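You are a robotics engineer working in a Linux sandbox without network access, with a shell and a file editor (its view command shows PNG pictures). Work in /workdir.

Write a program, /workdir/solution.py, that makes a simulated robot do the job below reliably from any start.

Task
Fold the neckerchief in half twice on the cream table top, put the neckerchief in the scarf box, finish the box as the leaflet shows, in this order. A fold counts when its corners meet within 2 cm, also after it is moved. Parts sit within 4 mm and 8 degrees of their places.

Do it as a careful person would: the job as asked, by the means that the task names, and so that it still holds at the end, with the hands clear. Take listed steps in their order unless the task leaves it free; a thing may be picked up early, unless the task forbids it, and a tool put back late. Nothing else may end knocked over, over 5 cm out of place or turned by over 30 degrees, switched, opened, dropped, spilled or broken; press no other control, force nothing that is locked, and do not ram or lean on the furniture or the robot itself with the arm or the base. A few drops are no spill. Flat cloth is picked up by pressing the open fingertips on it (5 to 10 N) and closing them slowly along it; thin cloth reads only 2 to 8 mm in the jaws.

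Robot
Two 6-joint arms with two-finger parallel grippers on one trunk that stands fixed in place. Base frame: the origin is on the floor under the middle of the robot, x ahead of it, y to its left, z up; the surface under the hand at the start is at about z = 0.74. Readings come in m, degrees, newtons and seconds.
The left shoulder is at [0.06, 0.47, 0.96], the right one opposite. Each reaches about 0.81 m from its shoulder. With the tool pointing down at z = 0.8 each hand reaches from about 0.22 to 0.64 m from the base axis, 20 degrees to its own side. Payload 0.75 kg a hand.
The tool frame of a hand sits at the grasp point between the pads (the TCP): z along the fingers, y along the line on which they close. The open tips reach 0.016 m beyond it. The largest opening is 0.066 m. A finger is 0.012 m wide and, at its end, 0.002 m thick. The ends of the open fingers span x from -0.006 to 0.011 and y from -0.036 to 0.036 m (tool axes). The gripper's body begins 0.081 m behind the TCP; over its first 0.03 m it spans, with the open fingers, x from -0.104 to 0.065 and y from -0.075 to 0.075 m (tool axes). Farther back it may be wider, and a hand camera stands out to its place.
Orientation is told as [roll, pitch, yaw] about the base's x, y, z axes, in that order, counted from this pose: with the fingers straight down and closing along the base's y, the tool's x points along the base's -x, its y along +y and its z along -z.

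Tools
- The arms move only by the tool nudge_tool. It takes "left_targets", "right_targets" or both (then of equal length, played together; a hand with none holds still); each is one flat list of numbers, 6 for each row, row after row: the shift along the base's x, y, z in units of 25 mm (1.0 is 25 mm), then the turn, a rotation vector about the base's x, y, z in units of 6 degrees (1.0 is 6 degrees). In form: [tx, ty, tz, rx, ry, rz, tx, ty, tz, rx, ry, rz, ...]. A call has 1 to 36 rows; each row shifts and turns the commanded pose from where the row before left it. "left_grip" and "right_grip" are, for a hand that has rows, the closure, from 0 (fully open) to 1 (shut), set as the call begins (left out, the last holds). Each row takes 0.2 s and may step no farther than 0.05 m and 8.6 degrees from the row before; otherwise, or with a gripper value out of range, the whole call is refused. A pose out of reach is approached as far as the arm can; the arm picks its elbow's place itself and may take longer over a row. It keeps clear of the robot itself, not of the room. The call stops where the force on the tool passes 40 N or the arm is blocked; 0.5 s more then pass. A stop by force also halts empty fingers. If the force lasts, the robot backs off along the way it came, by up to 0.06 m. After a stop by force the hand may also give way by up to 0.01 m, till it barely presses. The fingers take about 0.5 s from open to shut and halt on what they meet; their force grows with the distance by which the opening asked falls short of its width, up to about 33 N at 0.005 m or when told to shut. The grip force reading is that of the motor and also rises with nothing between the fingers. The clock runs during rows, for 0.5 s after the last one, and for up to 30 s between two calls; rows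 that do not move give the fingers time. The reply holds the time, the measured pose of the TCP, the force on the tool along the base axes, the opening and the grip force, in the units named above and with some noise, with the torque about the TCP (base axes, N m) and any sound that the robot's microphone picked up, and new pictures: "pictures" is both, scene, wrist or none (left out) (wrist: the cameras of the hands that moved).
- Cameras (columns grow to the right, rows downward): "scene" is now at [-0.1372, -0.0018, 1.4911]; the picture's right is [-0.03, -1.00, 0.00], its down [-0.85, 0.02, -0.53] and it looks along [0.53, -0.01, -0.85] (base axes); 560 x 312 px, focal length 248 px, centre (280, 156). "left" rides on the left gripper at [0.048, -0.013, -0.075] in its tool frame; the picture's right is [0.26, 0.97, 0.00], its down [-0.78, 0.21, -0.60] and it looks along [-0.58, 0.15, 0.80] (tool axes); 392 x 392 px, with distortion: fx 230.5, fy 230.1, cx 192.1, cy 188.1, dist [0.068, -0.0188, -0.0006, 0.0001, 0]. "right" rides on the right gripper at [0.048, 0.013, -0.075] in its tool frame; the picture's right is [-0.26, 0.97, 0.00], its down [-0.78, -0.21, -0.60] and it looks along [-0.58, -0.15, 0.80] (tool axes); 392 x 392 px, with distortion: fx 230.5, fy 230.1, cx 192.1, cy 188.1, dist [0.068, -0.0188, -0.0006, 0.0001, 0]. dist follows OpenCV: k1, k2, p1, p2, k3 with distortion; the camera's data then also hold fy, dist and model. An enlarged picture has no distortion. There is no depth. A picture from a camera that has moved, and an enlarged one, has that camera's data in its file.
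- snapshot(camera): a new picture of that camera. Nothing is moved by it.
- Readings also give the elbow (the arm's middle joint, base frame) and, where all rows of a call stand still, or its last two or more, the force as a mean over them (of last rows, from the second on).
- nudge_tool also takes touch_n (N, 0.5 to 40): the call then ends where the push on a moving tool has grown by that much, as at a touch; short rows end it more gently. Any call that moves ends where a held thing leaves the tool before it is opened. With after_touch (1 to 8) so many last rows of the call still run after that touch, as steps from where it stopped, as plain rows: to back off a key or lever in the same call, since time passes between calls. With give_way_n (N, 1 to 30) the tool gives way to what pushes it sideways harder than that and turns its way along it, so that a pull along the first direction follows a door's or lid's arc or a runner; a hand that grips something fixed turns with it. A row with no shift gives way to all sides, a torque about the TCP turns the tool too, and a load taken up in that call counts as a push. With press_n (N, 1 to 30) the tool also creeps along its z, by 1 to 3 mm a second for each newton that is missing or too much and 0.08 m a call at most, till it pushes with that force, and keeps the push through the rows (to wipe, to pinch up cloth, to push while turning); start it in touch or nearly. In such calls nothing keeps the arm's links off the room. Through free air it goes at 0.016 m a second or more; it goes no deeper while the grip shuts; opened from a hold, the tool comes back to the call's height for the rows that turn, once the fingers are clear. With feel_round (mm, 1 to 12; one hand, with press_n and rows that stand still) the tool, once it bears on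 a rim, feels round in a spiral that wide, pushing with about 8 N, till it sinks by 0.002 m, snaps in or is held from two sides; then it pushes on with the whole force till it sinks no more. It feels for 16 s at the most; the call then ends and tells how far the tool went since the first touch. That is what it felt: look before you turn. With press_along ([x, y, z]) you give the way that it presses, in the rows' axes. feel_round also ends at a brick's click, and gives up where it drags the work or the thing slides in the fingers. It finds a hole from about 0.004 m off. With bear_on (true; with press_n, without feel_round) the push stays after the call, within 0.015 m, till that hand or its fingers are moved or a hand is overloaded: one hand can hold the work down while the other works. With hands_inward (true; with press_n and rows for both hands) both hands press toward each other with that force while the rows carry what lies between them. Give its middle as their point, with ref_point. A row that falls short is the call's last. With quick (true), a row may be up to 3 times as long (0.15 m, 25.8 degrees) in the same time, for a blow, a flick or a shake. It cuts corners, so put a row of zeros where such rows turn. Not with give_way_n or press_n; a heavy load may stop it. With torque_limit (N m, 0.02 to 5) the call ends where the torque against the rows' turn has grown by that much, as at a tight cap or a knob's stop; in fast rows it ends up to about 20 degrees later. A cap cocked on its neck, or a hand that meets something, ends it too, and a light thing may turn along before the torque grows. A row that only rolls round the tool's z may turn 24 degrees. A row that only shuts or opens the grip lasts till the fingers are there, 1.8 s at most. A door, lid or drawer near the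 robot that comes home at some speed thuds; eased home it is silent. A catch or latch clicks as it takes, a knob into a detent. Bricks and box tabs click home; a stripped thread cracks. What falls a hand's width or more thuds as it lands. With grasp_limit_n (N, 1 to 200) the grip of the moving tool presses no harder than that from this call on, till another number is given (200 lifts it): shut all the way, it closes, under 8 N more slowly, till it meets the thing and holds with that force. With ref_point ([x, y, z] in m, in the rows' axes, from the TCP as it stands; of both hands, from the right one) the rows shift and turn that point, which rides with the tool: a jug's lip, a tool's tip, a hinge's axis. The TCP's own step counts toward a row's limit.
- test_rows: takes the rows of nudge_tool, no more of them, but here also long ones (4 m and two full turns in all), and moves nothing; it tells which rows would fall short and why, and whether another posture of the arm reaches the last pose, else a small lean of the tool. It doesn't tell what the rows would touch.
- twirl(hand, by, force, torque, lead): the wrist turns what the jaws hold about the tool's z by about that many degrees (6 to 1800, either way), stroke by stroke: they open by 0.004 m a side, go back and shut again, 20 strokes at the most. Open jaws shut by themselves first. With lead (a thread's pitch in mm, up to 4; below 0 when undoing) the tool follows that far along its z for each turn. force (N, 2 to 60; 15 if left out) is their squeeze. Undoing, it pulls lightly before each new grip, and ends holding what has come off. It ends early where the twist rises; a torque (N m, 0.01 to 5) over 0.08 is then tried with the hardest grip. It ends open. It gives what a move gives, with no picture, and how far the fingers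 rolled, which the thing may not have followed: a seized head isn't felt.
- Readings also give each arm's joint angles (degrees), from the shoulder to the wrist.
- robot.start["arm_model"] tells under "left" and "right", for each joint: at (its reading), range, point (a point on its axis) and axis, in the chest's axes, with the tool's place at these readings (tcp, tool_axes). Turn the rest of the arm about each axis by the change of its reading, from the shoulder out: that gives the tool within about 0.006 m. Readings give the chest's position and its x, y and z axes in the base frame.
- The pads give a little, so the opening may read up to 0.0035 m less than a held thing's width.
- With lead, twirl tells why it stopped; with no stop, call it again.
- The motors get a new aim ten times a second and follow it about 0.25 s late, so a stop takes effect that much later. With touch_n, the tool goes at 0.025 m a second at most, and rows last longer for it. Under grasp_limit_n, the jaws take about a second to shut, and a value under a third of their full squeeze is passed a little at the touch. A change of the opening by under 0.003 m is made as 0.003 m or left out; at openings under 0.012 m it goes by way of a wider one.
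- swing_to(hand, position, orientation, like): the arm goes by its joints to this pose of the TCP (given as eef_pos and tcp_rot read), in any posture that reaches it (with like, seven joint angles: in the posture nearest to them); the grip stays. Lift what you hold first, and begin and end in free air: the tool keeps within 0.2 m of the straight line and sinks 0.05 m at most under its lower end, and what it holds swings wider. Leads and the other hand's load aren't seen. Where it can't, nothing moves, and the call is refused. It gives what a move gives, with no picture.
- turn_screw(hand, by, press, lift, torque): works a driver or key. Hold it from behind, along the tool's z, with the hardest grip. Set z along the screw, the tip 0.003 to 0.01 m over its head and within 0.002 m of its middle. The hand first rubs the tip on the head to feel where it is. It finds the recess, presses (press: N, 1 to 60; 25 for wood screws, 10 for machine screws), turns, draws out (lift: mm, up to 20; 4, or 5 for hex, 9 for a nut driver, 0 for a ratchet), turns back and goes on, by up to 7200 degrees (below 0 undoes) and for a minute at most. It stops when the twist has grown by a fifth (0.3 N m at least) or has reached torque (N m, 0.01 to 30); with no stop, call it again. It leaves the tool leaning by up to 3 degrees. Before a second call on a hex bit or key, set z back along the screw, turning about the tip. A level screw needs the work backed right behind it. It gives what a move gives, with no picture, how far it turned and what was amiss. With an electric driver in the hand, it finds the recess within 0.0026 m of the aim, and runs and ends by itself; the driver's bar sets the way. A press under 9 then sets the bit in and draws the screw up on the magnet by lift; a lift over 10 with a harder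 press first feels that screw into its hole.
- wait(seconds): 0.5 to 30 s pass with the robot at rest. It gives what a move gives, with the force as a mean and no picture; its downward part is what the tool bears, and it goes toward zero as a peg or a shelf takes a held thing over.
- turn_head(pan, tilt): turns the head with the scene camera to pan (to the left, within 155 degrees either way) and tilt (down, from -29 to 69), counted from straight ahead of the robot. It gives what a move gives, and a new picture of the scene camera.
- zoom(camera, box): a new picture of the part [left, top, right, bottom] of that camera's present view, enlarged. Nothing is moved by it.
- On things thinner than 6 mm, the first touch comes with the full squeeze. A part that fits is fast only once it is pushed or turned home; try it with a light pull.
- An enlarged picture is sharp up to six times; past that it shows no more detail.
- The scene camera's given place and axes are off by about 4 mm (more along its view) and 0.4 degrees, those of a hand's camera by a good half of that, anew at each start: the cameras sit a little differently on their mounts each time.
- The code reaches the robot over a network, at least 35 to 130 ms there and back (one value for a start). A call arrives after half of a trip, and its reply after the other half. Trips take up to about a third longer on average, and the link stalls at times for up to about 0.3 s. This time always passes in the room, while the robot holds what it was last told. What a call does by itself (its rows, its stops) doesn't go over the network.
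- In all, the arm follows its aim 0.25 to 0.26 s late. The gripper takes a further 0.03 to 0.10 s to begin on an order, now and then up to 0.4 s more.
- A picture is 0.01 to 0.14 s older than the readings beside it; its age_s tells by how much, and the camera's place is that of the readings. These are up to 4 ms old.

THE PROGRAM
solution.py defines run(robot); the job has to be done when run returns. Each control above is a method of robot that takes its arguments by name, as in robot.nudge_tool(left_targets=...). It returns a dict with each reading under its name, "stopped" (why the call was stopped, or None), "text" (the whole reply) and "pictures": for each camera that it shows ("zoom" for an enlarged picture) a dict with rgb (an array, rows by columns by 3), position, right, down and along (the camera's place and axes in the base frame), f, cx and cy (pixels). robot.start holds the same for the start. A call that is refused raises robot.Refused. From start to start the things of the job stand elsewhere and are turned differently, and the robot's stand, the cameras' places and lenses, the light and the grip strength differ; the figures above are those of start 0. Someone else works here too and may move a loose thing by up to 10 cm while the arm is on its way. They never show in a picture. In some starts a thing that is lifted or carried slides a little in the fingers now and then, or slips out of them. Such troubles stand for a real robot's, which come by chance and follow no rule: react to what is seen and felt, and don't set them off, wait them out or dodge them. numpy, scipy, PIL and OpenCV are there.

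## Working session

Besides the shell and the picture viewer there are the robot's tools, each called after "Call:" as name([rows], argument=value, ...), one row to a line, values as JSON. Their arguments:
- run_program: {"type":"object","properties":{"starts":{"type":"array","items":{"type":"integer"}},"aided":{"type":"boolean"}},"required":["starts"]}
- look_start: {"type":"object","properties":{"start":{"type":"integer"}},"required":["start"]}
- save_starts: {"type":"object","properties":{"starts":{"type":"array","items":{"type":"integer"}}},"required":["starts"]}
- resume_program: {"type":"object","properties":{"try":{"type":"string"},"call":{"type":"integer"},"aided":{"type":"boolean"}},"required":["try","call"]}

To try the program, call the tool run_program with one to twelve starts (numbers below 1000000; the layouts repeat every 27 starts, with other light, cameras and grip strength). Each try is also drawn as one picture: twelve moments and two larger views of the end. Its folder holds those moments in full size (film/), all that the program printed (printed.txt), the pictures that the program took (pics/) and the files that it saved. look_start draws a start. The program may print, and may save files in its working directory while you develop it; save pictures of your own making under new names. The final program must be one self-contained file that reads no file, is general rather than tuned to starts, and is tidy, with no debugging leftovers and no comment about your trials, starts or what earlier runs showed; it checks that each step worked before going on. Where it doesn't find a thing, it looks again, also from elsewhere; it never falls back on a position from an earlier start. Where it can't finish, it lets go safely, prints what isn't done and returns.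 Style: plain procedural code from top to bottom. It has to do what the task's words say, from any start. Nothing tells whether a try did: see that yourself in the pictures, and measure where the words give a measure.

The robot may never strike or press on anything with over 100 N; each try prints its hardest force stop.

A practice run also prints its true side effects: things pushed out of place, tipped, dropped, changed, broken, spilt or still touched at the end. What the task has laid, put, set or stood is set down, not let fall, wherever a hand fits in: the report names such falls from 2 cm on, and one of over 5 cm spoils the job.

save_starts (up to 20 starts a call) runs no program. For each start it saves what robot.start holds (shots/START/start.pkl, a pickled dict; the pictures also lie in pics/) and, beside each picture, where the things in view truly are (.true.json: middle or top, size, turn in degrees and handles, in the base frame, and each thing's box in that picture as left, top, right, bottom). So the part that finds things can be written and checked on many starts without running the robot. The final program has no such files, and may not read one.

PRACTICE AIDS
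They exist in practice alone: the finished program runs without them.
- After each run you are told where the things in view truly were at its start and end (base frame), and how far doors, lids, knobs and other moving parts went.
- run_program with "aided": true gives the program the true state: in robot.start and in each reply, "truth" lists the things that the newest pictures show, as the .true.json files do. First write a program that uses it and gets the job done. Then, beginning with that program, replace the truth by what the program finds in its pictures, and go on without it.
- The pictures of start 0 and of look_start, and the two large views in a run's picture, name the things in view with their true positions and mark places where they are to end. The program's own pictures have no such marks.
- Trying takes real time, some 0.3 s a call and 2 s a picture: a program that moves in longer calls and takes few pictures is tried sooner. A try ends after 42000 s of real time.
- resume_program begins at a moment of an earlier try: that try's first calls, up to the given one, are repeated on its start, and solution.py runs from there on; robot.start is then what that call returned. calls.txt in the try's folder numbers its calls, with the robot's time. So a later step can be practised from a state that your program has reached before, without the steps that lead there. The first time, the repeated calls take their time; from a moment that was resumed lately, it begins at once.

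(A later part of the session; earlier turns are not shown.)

View /workdir/tmp/a.png

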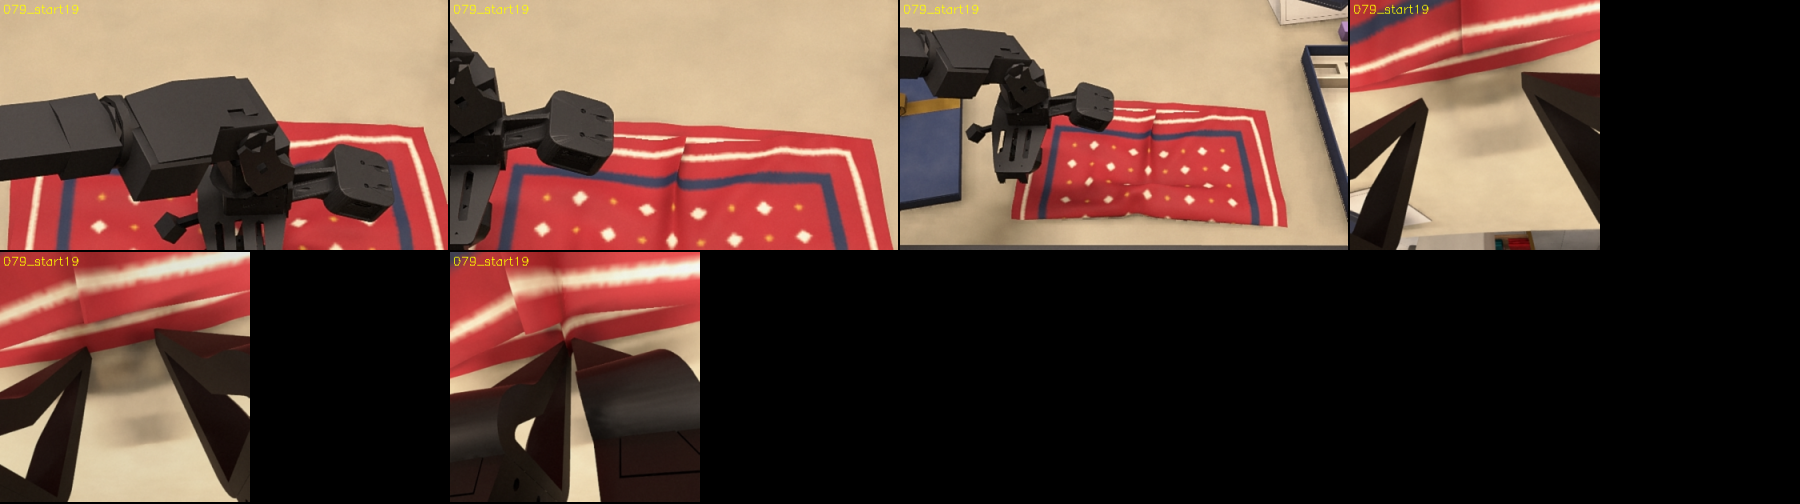

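```bash
cd /workdir; wc -l dev/*.py; cat dev/m_x.py
```

```text
    14 dev/arm.py
    38 dev/base0.py
    12 dev/build.py
     8 dev/ed.py
    15 dev/m_cal.py
    12 dev/m_g.py
    16 dev/m_look.py
    25 dev/m_x.py
    37 dev/mock.py
    43 dev/off.py
   437 dev/p1_core.py
   218 dev/p2_calib.py
   124 dev/p3_see.py
   331 dev/p4_gifts.py
   173 dev/p5_lid.py
   193 dev/p6_print.py
   233 dev/p7_cloth.py
   205 dev/p7b_fold.py
    69 dev/p8_dev.py
    67 dev/vis.py
    13 dev/x_util.py
  2283 total
OPT.update(end=.32,pre=[(.008,(.061,.056,.051)),(-.008,(.061,.056,.051))],layA=[(.235,.185,56),(.155,.165,54),(.08,.125,50),(.038,.08,46),(.018,.05,42),(.006,.03,40),(0,.016,36)],
  layB=[(.235,.185,15,.16,90),(.155,.165,10,.14,90),(.08,.125,0,.11,85),(.04,.08,-6,.075,72),(.018,.05,-10,.045,60),(.006,.03,-12,.028,55),(0,.016,-12,.018,52)])


def xy_drawn(tag):
    c=oc()
    if c is not None: note('DRAWN',tag,((c-C0[0])[:,:2]*1000).round().ravel())
@guarded
def run(V):
    lay_out(); park(*HANDS); plan=see_cloth(); c0=C0[0]=oc(); near,far='left','right'
    if 'MOCK' in globals(): rim,al,spine=np.array([.455,-.045]),np.array([0,1.]),np.array([.26,-.045])
    else:
        edge=[e for e in by_edges(flat_part(plan)) if (3,0) in e and (3,2) in e][0]; sh=edge_middle(plan,edge); fold=edge[3,2]
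        al=unit(sh[1])*np.sign(sh[1][1]); rim=on_sheet(sh,(CLOTH/2,0)); inner=on_sheet(fold,(CLOTH/2,NODES[2])); spine=inner+unit(fold[2])*cloth_ends(plan,inner,fold[2])
    out=unit(rim-spine); yaw=bearing(al)-90; note('rim',rim,'spine',spine,c0)
    spot=(spine+out*.036,yaw-90,0); hover({near:spot}); press_on({near:spot},.002,.045,7); p0=tips(near)
    for w in (.04,.035,.03,.025,.02):
        nudge({near:[np.r_[-out*.0008,0,0,0,0]]*3},{near:w},press_n=7)
    note('moved',(tips(near)-p0)*1000,opening(near)); xy_drawn('pulled'); V.append(look_at([above(rim,0)],.06))
    lift([near],.05); swing({near:shifted(pose(near),[0,.17,.04])}); xy_drawn('left'); V.append(look_at([above(rim,0)],.06)); V.append(see_cloth()['view'])
    spot=(rim-out*.004,yaw,0); hover({far:spot}); V.append(hand_view(far)); mark('exposed')
    press_on({far:spot},.001); V.append(hand_view(far)); gather([far]); V.append(hand_view(far)); xy_drawn('closed')
    spot=(spine+out*.014,yaw-180,6); hover({near:spot},.1); press_on({near:spot},.002); gather([near]); lift(HANDS,.04); note('lifted',[opening(h) for h in HANDS]); xy_drawn('lifted')
    length=dist(tips(near)[:2],tips(far)[:2]); OPT['layB']=[(w,a,b,c+.02*(w>.1),d) for w,a,b,c,d in OPT['layB']]
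    note('ok',second_hang(near,far,length) and second_lay(near,far,length)); park(*HANDS); meet('fold2'); V.append(see_cloth()['view']); mark('fold2')
```

```bash
cd /workdir; cat dev/p7b_fold.py
```

```text
# ---------------------------------------------------------------- folding

MIDDLE_HOLD = np.array([CLOTH / 2, 0.014])
MIDDLE_PATCHES = [patch((CLOTH / 2 - half, CLOTH / 2 + half), (0.006, depth)) for half, depth in ((0.06, 0.15), (0.09, 0.18), (0.045, 0.21))]


def ahead():
    """How much farther off than usual the table begins."""
    return max(W["near"] - 0.222, 0.0)


def edge_middle(plan, edge):
    """The sheet at the middle of an edge, set along it by the dots and by the stripe's length from the corners."""
    sheet, stripe = edge[3, 0], 0.0172
    middle = on_sheet(sheet, (CLOTH / 2, stripe))
    fits = [fit_print(plan, sheet, uv) for uv in MIDDLE_PATCHES]
    shifts = [0.0] + [(on_sheet(fit, (CLOTH / 2, stripe)) - middle) @ sheet[1] for fit, miss in fits if miss < 0.15]
    for first, way in ((0, 1), (6, -1)):
        if all((i, 0) in edge for i in range(first, 3, way)):
            points = [on_sheet(edge[i, 0], (NODES[i] - way * (NODES[0] - stripe) * (i == first), stripe)) for i in range(first, 3 + way, way)]
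            shifts.append(way * (CLOTH / 2 - stripe - sum(map(dist, points, points[1:]))))
    note("middle", np.array(shifts) * 1000)
    return np.vstack([sheet[0] + np.median(shifts) * sheet[1], sheet[1:]])


def pinch_pair(plan, spots):
    """Both hands pinch their spots (xy, yaw, lean), after a close look."""
    hover(spots)
    seen = {hand: close_look(hand, plan, spot[0]) for hand, spot in spots.items()}
    return all(xy is not None for xy in seen.values()) and pinch({hand: (seen[hand], *spots[hand][1:]) for hand in spots})


def middle_spots(plan, edges):
    """Pinches (xy, yaw, lean) for both hands at the middles of two opposite edges; None if there are none."""
    choices = []
    for pair in zip(edges, edges[2:] + edges[:2]):
        if all((3, 0) in edge for edge in pair) and pair[0][3, 0][2] @ heading(-90) > 0.6:
            sheets = {hand: edge_middle(plan, edge) for hand, edge in zip(HANDS, pair)}
            spots, total = {}, 0
            for hand, sheet in sheets.items():
                xy = on_sheet(sheet, MIDDLE_HOLD) + OFFSET[hand] * sheet[1] * np.sign(sheet[1][0])
                cost, yaw, lean = pinch_choice(hand, xy, sheet[1], bearing(sheet[2]))
                spots[hand], total = (xy, yaw, lean), total + cost
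            choices.append((total, spots))
    cost, spots = min(choices, key=lambda choice: choice[0], default=(np.inf, None))
    return spots if cost < 4 else None


def bar_pose(hand, grip, x, y, height, line, roll):
    """A hand's pose at its end of a fold that runs from the right hand to the left one in the direction `line`.

    grip: the hand's distance from the fold's middle, its yaw from `line` and its lean; roll: the turn about the fold.
    """
    half, yaw, lean = grip
    point = above(np.array([x, y]) + SIDE[hand] * half * heading(line), height)
    R = turn(np.append(-np.radians(roll) * heading(line), 0)) @ tool_pose(point, line + yaw, lean)[:3, :3]
    return frame(point - TIP * R[:, 2], R)


def bar_grips(spots, half):
    """The grips of two hands that have pinched these spots, and the middle and the direction of their fold."""
    left, right = (spots[hand][0] for hand in HANDS)
    line = wrap(bearing(left - right) - 90) + 90
    grips = {hand: (half, 180 * round((yaw - line) / 180), lean) for hand, (_, yaw, lean) in spots.items()}
    return grips, (left + right) / 2, line


def carry_bar(grips, path, step=0.03, **options):
    """Takes the fold through (x, y, height, line, roll); tells whether it has got there and is still held."""
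    paths = {hand: [bar_pose(hand, grips[hand], *point) for point in path] for hand in HANDS}
    glide(paths, step, **options)
    note("bar", [((pose(hand) - paths[hand][-1])[:3, 3] * 1000).round() for hand in HANDS], [opening(hand) for hand in HANDS])
    return holds_cloth(*HANDS) and all(gap(pose(hand), paths[hand][-1])[0] < 0.04 for hand in HANDS)


def lay_fold(grips, y, tag):
    """Lays the cloth that hangs from its fold down toward the robot, with the fingers pointing back along it."""
    x = OPT["end"]
    path = [(x + way, y, height, 90, roll) for way, height, roll in OPT["lay" + tag]]
    if not carry_bar(grips, [(x + 0.2, y, 0.24, 90, 36), path[0]]) or not carry_bar(grips, path[:1], rest=8):
        return False
    hanging("hang" + tag)
    mark("hang" + tag)
    if not carry_bar(grips, path[1:], 0.125, quick=True, rest=1):
        return False
    carry_bar(grips, [(x - 0.02, y, 0.014, 90, 18), (x - 0.045, y, 0.014, 90, 0)], 0.015)
    meet("laid" + tag)
    still(HANDS, 3, {hand: 0.02 for hand in HANDS})
    glide({hand: [shifted(pose(hand), [-0.015, 0, 0.01]), shifted(pose(hand), [-0.01, 0, 0.09])] for hand in HANDS}, step=0.012)
    return True


def first_fold(plan, spots):
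    """Lifts the cloth by the middles of two edges, so that it hangs double, and lays it down again."""
    if not pinch_pair(plan, spots):
        return False
    grips, (x, y), line = bar_grips(spots, 0.182)
    if not carry_bar(grips, [(x, y, 0.12, line, 0), (x, y, 0.24, line, 10), (0.48, W["fold line"], 0.25, 90, 24)]):
        return False
    return lay_fold(grips, W["fold line"], "A")


def cloth_ends(plan, start, way):
    """How far the cloth goes on from a point in this way."""
    filled = cloth_outline(plan)[1].astype(np.float32)
    steps = np.arange(0, 0.25, 0.001)
    inside = map_coordinates(filled, ((start + steps[:, None] * unit(way) - plan["low"]) / plan["cell"]).T, order=1)
    return float(steps[np.argmax(np.r_[inside[:-1], 0] < 0.5)])


def slide_ends(xy, along, start, end, force):
    """Presses the shut fingertips on the cloth at `start` to either side of xy, and slides them along till they are at `end`."""
    along = along * np.sign(along[1])
    goals = {hand: tool_pose(above(xy + SIDE[hand] * start * along, 0.004), bearing(-SIDE[hand] * along), 25) for hand in HANDS}
    swing({hand: shifted(T, [0, 0.05 * SIDE[hand], 0.08]) for hand, T in goals.items()}, grips=dict.fromkeys(HANDS, 0))
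    come_down(goals, 0)
    still(HANDS, 8, press_n=force, press_along=[0, 0, -1])
    first = {hand: tips(hand)[:2] for hand in HANDS}
    note("slide from", [(tips(hand) - above(xy, 0)) * 1000 for hand in HANDS])
    for _ in range(8):
        left = {hand: SIDE[hand] * (end - start) - (tips(hand)[:2] - first[hand]) @ along for hand in HANDS}
        left = {hand: way * (way * SIDE[hand] * (end - start) > 0 and abs(way) > 0.001) for hand, way in left.items()}
        if not any(left.values()):
            break
        nudge({hand: [np.r_[along * way / 5, 0, 0, 0, 0]] * 5 for hand, way in left.items()}, press_n=force, press_along=[0, 0, -1])
    note("slid", [(tips(hand)[:2] - first[hand]) * 1000 for hand in HANDS])
    lift(HANDS, 0.05)
    swing({hand: shifted(pose(hand), [0, 0.1 * SIDE[hand], 0.04]) for hand in HANDS})


def second_fold(plan, edge):
    """Lifts the double cloth by the middles of its long sides, turns it across and lays it down again."""
    loose, fold = edge_middle(plan, edge), edge[3, 2]
    inner = on_sheet(fold, (CLOTH / 2, NODES[2]))
    holds = [inner + unit(fold[2]) * (cloth_ends(plan, inner, fold[2]) - 0.014), on_sheet(loose, MIDDLE_HOLD)]
    near, far = HANDS if holds[0][1] < 0 else HANDS[::-1]
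    spots = {}
    for hand, xy, sheet, wish in zip((near, far), holds, (fold, loose), (-180 * SIDE[near], 0)):
        spots[hand] = (xy, *pinch_choice(hand, xy, sheet[1], wish)[1:])
    note("spots", spots)
    C0[0] = oc()  # DEV
    for hand in (near, far):
        hover({hand: spots[hand]}, 0.1)
        xy = close_look(hand, plan, spots[hand][0])
        if xy is None:
            return False
        spots[hand] = (xy, *spots[hand][1:])
        if hand == near:
            swing({near: shifted(pose(near), [0, 0.17 * SIDE[near], 0.02])})
    W["spots"] = spots, near, far, C0[0]  # DEV
    mark("over")
    return take_and_lay(spots, near, far)


def take_and_lay(spots, near, far):
    slide_ends(spots[far][0], heading(spots[far][1] + 90), 0.06, 0.052, 6)
    drawn("arch")
    hover(spots)
    press_on(spots, 0.002, {near: PINCH_SPAN, far: JAWS}, 8)
    gather(HANDS, 8)
    drawn("closed")
    lift(HANDS, 0.03)
    note("lifted", [opening(hand) for hand in HANDS])
    if not holds_cloth(near) or not 0.0026 < opening(far) < 0.006:
        return False
    length = dist(spots[near][0], spots[far][0])
    if not second_hang(near, far, length):
        return False
    return second_lay(near, far, length)


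def sideways(near, far, length, path, **options):
    """Takes the fold through (way still to go, near height, near roll, far height, far roll)."""
    side, paths = SIDE[near], {near: [], far: []}
    for way, *ends in path:
        for hand, x, yaw, (height, roll) in ((near, 0.0, 180, ends[:2]), (far, length, 0, ends[2:])):
            paths[hand].append(tool_pose(above((0.265 + ahead() + x, side * (way - 0.11)), height), yaw, roll, 90 * side))
    glide(paths, **options)
    note("bar", [((pose(hand) - paths[hand][-1])[:3, 3] * 1000).round() for hand in HANDS], [opening(hand) for hand in HANDS])
    return holds_cloth(*HANDS) and all(gap(pose(hand), paths[hand][-1])[0] < 0.04 for hand in HANDS)


def second_hang(near, far, length):
    way = 0.11 + SIDE[near] * tips(near)[1]
    if not sideways(near, far, length, [(way, 0.12, 0, 0.12, 5), (way, 0.22, 0, 0.22, 25), (0.235, 0.22, 10, 0.22, 60)], rest=4):
        return False
    oc("upB")
    mark("upB")
    return True


def second_lay(near, far, length):
    path = OPT["layB"]
    if not sideways(near, far, length, path[:1], step=0.015) or not sideways(near, far, length, path[:1], rest=8):
        return False
    oc("hangB")
    if not sideways(near, far, length, path[1:], step=0.125, quick=True, rest=1):
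        return False
    meet("laid2")
    still(HANDS, 3, {hand: 0.02 for hand in HANDS})
    glide({hand: [shifted(pose(hand), [0, -0.02 * SIDE[near], 0.025]), shifted(pose(hand), [0, -0.02 * SIDE[near], 0.09])] for hand in HANDS}, step=0.012)
    swing({hand: shifted(pose(hand), [0, 0.15 * SIDE[hand], 0.03]) for hand in [near]})
    return True
```

```bash
cd /workdir; cat dev/p7_cloth.py
```

```text
# ---------------------------------------------------------------- holding the cloth

CLOTH_SQUEEZE = 7
PINCH_SPAN = 0.045
CORNER_HOLD = np.array([0.031, 0.015])      # along the edge on which the jaws close, and in from it


def holds_cloth(*hands):
    return all(opening(hand) > 0.0012 for hand in hands)


def pinch_choice(hand, xy, way, wish=None):
    """(cost, yaw, lean) of the easiest pinch at xy that closes along `way`; the cost is infinite if there is none."""
    best = (np.inf, 0.0, 0.0)
    out = outward(hand, xy)
    for yaw in (out + wrap(bearing(way) + side - out) for side in (90, -90)):
        ahead = 1 if abs(yaw - out) < 90 else -1
        for lean in np.array([0, 6, 12, -8, 18, 24, -16, 30, 36]) * ahead:
            T = tool_pose(above(xy, 0.0), yaw, lean)
            if clearance(gripper_points(T, PINCH_SPAN), np.array([PLATE])) > 0.012 and reaches(hand, T, shifted(T, UP * 0.08)):
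                best = min(best, (abs(lean) / 15 + abs(yaw - (out if wish is None else wish)) / 90, yaw, lean))
                break
    return best


def hover(spots, aside=0.0):
    """Brings the open hands over their spots (xy, yaw, lean), each from its own side, and has their cameras look."""
    goals = {hand: tool_pose(above(xy, 0.075), yaw, lean) for hand, (xy, yaw, lean) in spots.items()}
    if aside:
        swing({hand: shifted(T, [0, aside * SIDE[hand], 0.03]) for hand, T in goals.items()})
    swing(goals, grips={hand: JAWS for hand in spots}, rest=2, pictures="wrist")


def close_look(hand, plan, xy):
    """Where the hand's picture shows the bit of cloth that the plan has at xy; None if it is no longer there."""
    view = hand_view(hand)
    close = cloth_plan(view, xy - 0.12, xy + 0.12)
    points = xy + patch((-0.09, 0.09), (-0.09, 0.09))
    points = points[np.linalg.norm(points - xy, axis=1) < 0.09]
    shift = np.zeros(2)
    for blur in (0.005, 0.002):
        due = plan_at(plan, points, blur)[0]

        def misses(shift):
            ink, seen = plan_at(close, points + shift, blur)
            return (ink - seen * due) / max(np.linalg.norm(seen * due), 1e-3)
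        shift = least_squares(lambda shift: np.r_[misses(shift), 10 * shift], shift, x_scale=1e-3, max_nfev=12).x
    note("close look", hand, shift * 1000, "%.2f" % (misses(shift) ** 2).sum())
    dump("close_" + hand, (view, plan["view"], xy))
    return xy + shift if (misses(shift) ** 2).sum() < 0.6 and np.linalg.norm(shift) < 0.012 else None


def come_down(goals, span):
    """Lowers the hands to their goals in steps that never go back up, so that the joints' friction keeps its way."""
    for attempt in range(3):
        glide({hand: [shifted(T, UP * 0.04)] for hand, T in goals.items()}, step=0.02, grips=span if isinstance(span, dict) else dict.fromkeys(goals, span))
        for room in (0.029, 0.021, 0.015, 0.01, 0.006, 0.003):
            glide({hand: [shifted(T, UP * min(room, pose(hand)[2, 3] - T[2, 3] - 0.0015))] for hand, T in goals.items()}, step=0.015)
        note("down", [(pose(hand) - T)[:3, 3] * 1000 for hand, T in goals.items()])
        if all(abs((pose(hand) - T)[:3, 3] @ T[:3, 1]) < 0.002 for hand, T in goals.items()):
            break


def press_on(spots, high=0.0, span=PINCH_SPAN, force=7):
    """Presses the open fingertips evenly on the cloth at each spot (xy, yaw, lean)."""
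    come_down({hand: tool_pose(above(xy, 0.002 + high), yaw, lean) for hand, (xy, yaw, lean) in spots.items()}, span)
    still(spots, 8, press_n=force)
    level = {hand: np.r_[0, 0, 0, np.cross(UP, pose(hand)[:3, 1]) * pose(hand)[2, 1]] for hand in spots}
    nudge({hand: [row] + [np.zeros(6)] * 3 for hand, row in level.items()}, press_n=force)
    note("pressed", [(tips(hand) - above(spots[hand][0], 0)) * 1000 for hand in spots])
    peek("pressed", spots)
    for hand, (_, yaw, _) in spots.items():
        W[hand]["yaw"] = yaw


def gather(hands, force=7):
    """Shuts the pressing fingers slowly."""
    still(hands, 10, {hand: 0 for hand in hands}, press_n=force, grasp_limit_n=CLOTH_SQUEEZE)
    for squeeze in (CLOTH_SQUEEZE + 2, CLOTH_SQUEEZE + 5):
        stuck = [hand for hand in hands if opening(hand) > 0.0055]
        if stuck:
            note("stuck", [opening(hand) for hand in hands])
            still(stuck, 5, {hand: 0 for hand in stuck}, press_n=force, grasp_limit_n=squeeze)
    note("pinched", [(hand, opening(hand)) for hand in hands])
    peek("pinched", hands)


def pinch(spots, high=0.0, span=PINCH_SPAN, force=7):
    """Pinches the cloth at each spot (xy, yaw, lean) and lifts a little; tells whether the hands have it."""
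    press_on(spots, high, span, force)
    gather(list(spots), force)
    lift(spots, 0.04)
    note("lifted", [opening(hand) for hand in spots])
    return holds_cloth(*spots)


def leaning_poses(hand, points, sideways):
    """Tool poses for (x, y, height, yaw) of the fingertips, leaning outward or sideways as far as the reach asks for."""
    def toward(xy):
        return -90 * SIDE[hand] if sideways else outward(hand, xy)
    leans = [0]
    for *xy, height, yaw in points:
        out = outward(hand, xy)             # the motors' aim lies above and beyond the sagging hand
        poses = ((lean, tool_pose(above(xy, height), yaw, lean, toward(xy))) for lean in range(max(leans[-1] - 8, 0), 110, 4))
        leans.append(next((lean for lean, T in poses if reaches(hand, T, shifted(T, np.r_[0.012 * heading(out), 0.025]), margin=5)), None))
        if leans[-1] is None:
            raise Trouble(f"the {hand} arm cannot carry the cloth to {np.round([*xy, height], 2)}")
    leans, steps = np.array(leans[1:]), np.arange(len(points))
    leans = (leans - 6 * abs(steps[:, None] - steps)).max(1)
    leans = np.convolve(np.pad(leans, 1, "edge"), [0.25, 0.5, 0.25], "valid")
    return [tool_pose(above(xy, height), yaw, lean, toward(xy)) for (*xy, height, yaw), lean in zip(points, leans)]


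def haul(paths, pace=0.03, sideways=False, **options):
    """Takes the fingertips through (x, y, height, yaw); tells whether the cloth is still in them."""
    points = {hand: [np.r_[tips(hand) - UP * W["table"], W[hand]["yaw"]]] for hand in paths}
    for goals in zip(*paths.values()):
        count = int(max(max(dist(points[hand][-1][:3], goal[:3]) / pace, abs(points[hand][-1][3] - goal[3]) / 6)
                        for hand, goal in zip(paths, goals))) + 1
        for hand, goal in zip(paths, goals):
            points[hand] += list(np.linspace(points[hand][-1], goal, count + 1)[1:])
    for hand, way in points.items():        # the wrist does not roll all the way round
        for point in way[1:]:
            point[3] = np.clip(point[3], outward(hand, point) - 160, outward(hand, point) + 160)
    glide({hand: leaning_poses(hand, way[1:], sideways) for hand, way in points.items()}, step=max(pace, 0.046), **options)
    for hand, way in points.items():
        W[hand]["yaw"] = way[-1][3]
    return holds_cloth(*paths)


def haul_both(path, half, yaws, line="cloth middle", **options):
    """Takes both hands, `half` to either side of the cloth's middle line, through (x, height)."""
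    return haul({hand: [(x, W[line] + SIDE[hand] * half, height, yaws[hand]) for x, height in path] for hand in HANDS},
                **options)


def let_go(*hands):
    """Lowers what the hands hold of the cloth, opens them and lifts them off."""
    high = [hand for hand in hands if holds_cloth(hand) and opening(hand) < 0.02 and tips(hand)[2] > W["table"] + 0.05]
    if high:
        haul({hand: [(*tips(hand)[:2], 0.04 + BOX_HIGH * (clearance([above(tips(hand), 0)], blocks_but("cloth")) < 0.04),
                      W[hand]["yaw"])] for hand in high})
    still(hands, 3, {hand: 0.035 for hand in hands})
    glide({hand: [shifted(pose(hand), -0.07 * pose(hand)[:3, 2])] for hand in hands}, step=0.015)


# ---------------------------------------------------------------- spreading the cloth

def flipped(sheet):
    return sheet[[0, 2, 1]]


def corner_grip(hand, plan, sheet):
    """The pinch (xy, yaw, lean) at a flat corner, along whichever edge suits the hand better, and the sheet along that edge."""
    choices = []
    for way in (sheet, flipped(sheet)):
        cost, yaw, lean = pinch_choice(hand, on_sheet(way, CORNER_HOLD), way[1])
        choices.append((cost + 4 * (print_misses(plan, way, patch((0.006, 0.065), (0.006, 0.03)), 0.002) ** 2).sum(), yaw, lean, way))
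    cost, yaw, lean, way = min(choices, key=lambda choice: choice[0])
    return (on_sheet(way, CORNER_HOLD), yaw, lean) if cost < np.inf else None, way


def edge_grips(hand, plan, way):
    """Pinches (xy, yaw, lean) that the hand can make on the cloth's edge, farthest in this way first."""
    spots = [(xy, *pinch_choice(hand, xy, along)) for xy, along in edge_spots(plan, way)]
    return [(xy, yaw, lean) for xy, cost, yaw, lean in spots if cost < 2.8]


def take_tip(hand, way):
    """Pinches the corner that trails the hanging cloth in this way. Gives where it lay, or None."""
    for attempt in range(3):
        park(hand)
        plan = see_cloth()
        outline = plan["low"] + cloth_outline(plan)[0] * plan["cell"]
        last = (outline @ way).max()
        corners = [sheet for sheet, _ in find_corners(plan, 0.42) if sheet[0] @ way > last - 0.04]
        spot, sheet = corner_grip(hand, plan, corners[0]) if corners and attempt == 0 else (None, None)
        if spot is not None:
            hover({hand: spot})
            xy = close_look(hand, plan, spot[0])
            spot = spot if xy is None else (xy, *spot[1:])
        else:
            spots = [spot for spot in edge_grips(hand, plan, way) if spot[0] @ way > last - 0.08]
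            if not spots:
                return None
            spot = spots[attempt // 2 % len(spots)]
            hover({hand: spot})
        dump("tip", (plan["view"], corners, spot))
        note("tip", hand, len(corners), spot)
        if pinch({hand: spot}):
            return spot[0]
    return None


def hang_by_two_corners(attempt):
    """From any heap: gets a corner into each hand, two that are neighbours. Gives the hands' yaws, or None.

    Hung from a point of its edge, the cloth ends in a corner; hung from that point and that corner, in the next one.
    """
    y = cloth_middle()
    spots = edge_grips("left", see_cloth(), heading(125))
    if not spots:
        return None
    hover({"left": spots[attempt % len(spots)]})
    if not pinch({"left": spots[attempt % len(spots)]}, 0.005):
        return None
    end = np.array([0.62, y + 0.25])
    if not haul({"left": [(*tips("left")[:2], 0.3, W["left"]["yaw"]), (0.27, -0.06, 0.55, -66)]}, rest=4):
        return None
    if not haul({"left": [(0.3, -0.035, 0.53, -60), (*end, 0.08, -25)]}, rest=1):
        return None
    way = unit([0.27, -0.06] - end)
    tip = take_tip("right", way)
    if tip is None:
        return None
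    mark("PC")
    half = 0.47 * (dist(end, tip) + 0.02)
    yaws = {"left": -45, "right": W["right"]["yaw"] + 90 - bearing(-way)}
    if not haul_both([(0.42, 0.2), (0.24, 0.42)], half, yaws, rest=4) or not haul_both([(0.28, 0.35), (0.58, 0.08)], half, yaws):
        return None
    let_go("left")
    if take_tip("left", heading(180)) is None or not holds_cloth("right"):
        return None
    return {"left": W["left"]["yaw"] - 45, "right": yaws["right"]}


def lay_away(yaws):
    """Lets the cloth hang from two corners and lays it out away from the robot."""
    haul_both([(0.4, 0.2), (0.2, 0.43)], 0.15, yaws, rest=4)
    mark("hang1")
    haul_both([(0.21, 0.39), (0.29, 0.35), (0.63, 0.035)], 0.15, yaws, rest=1)
```

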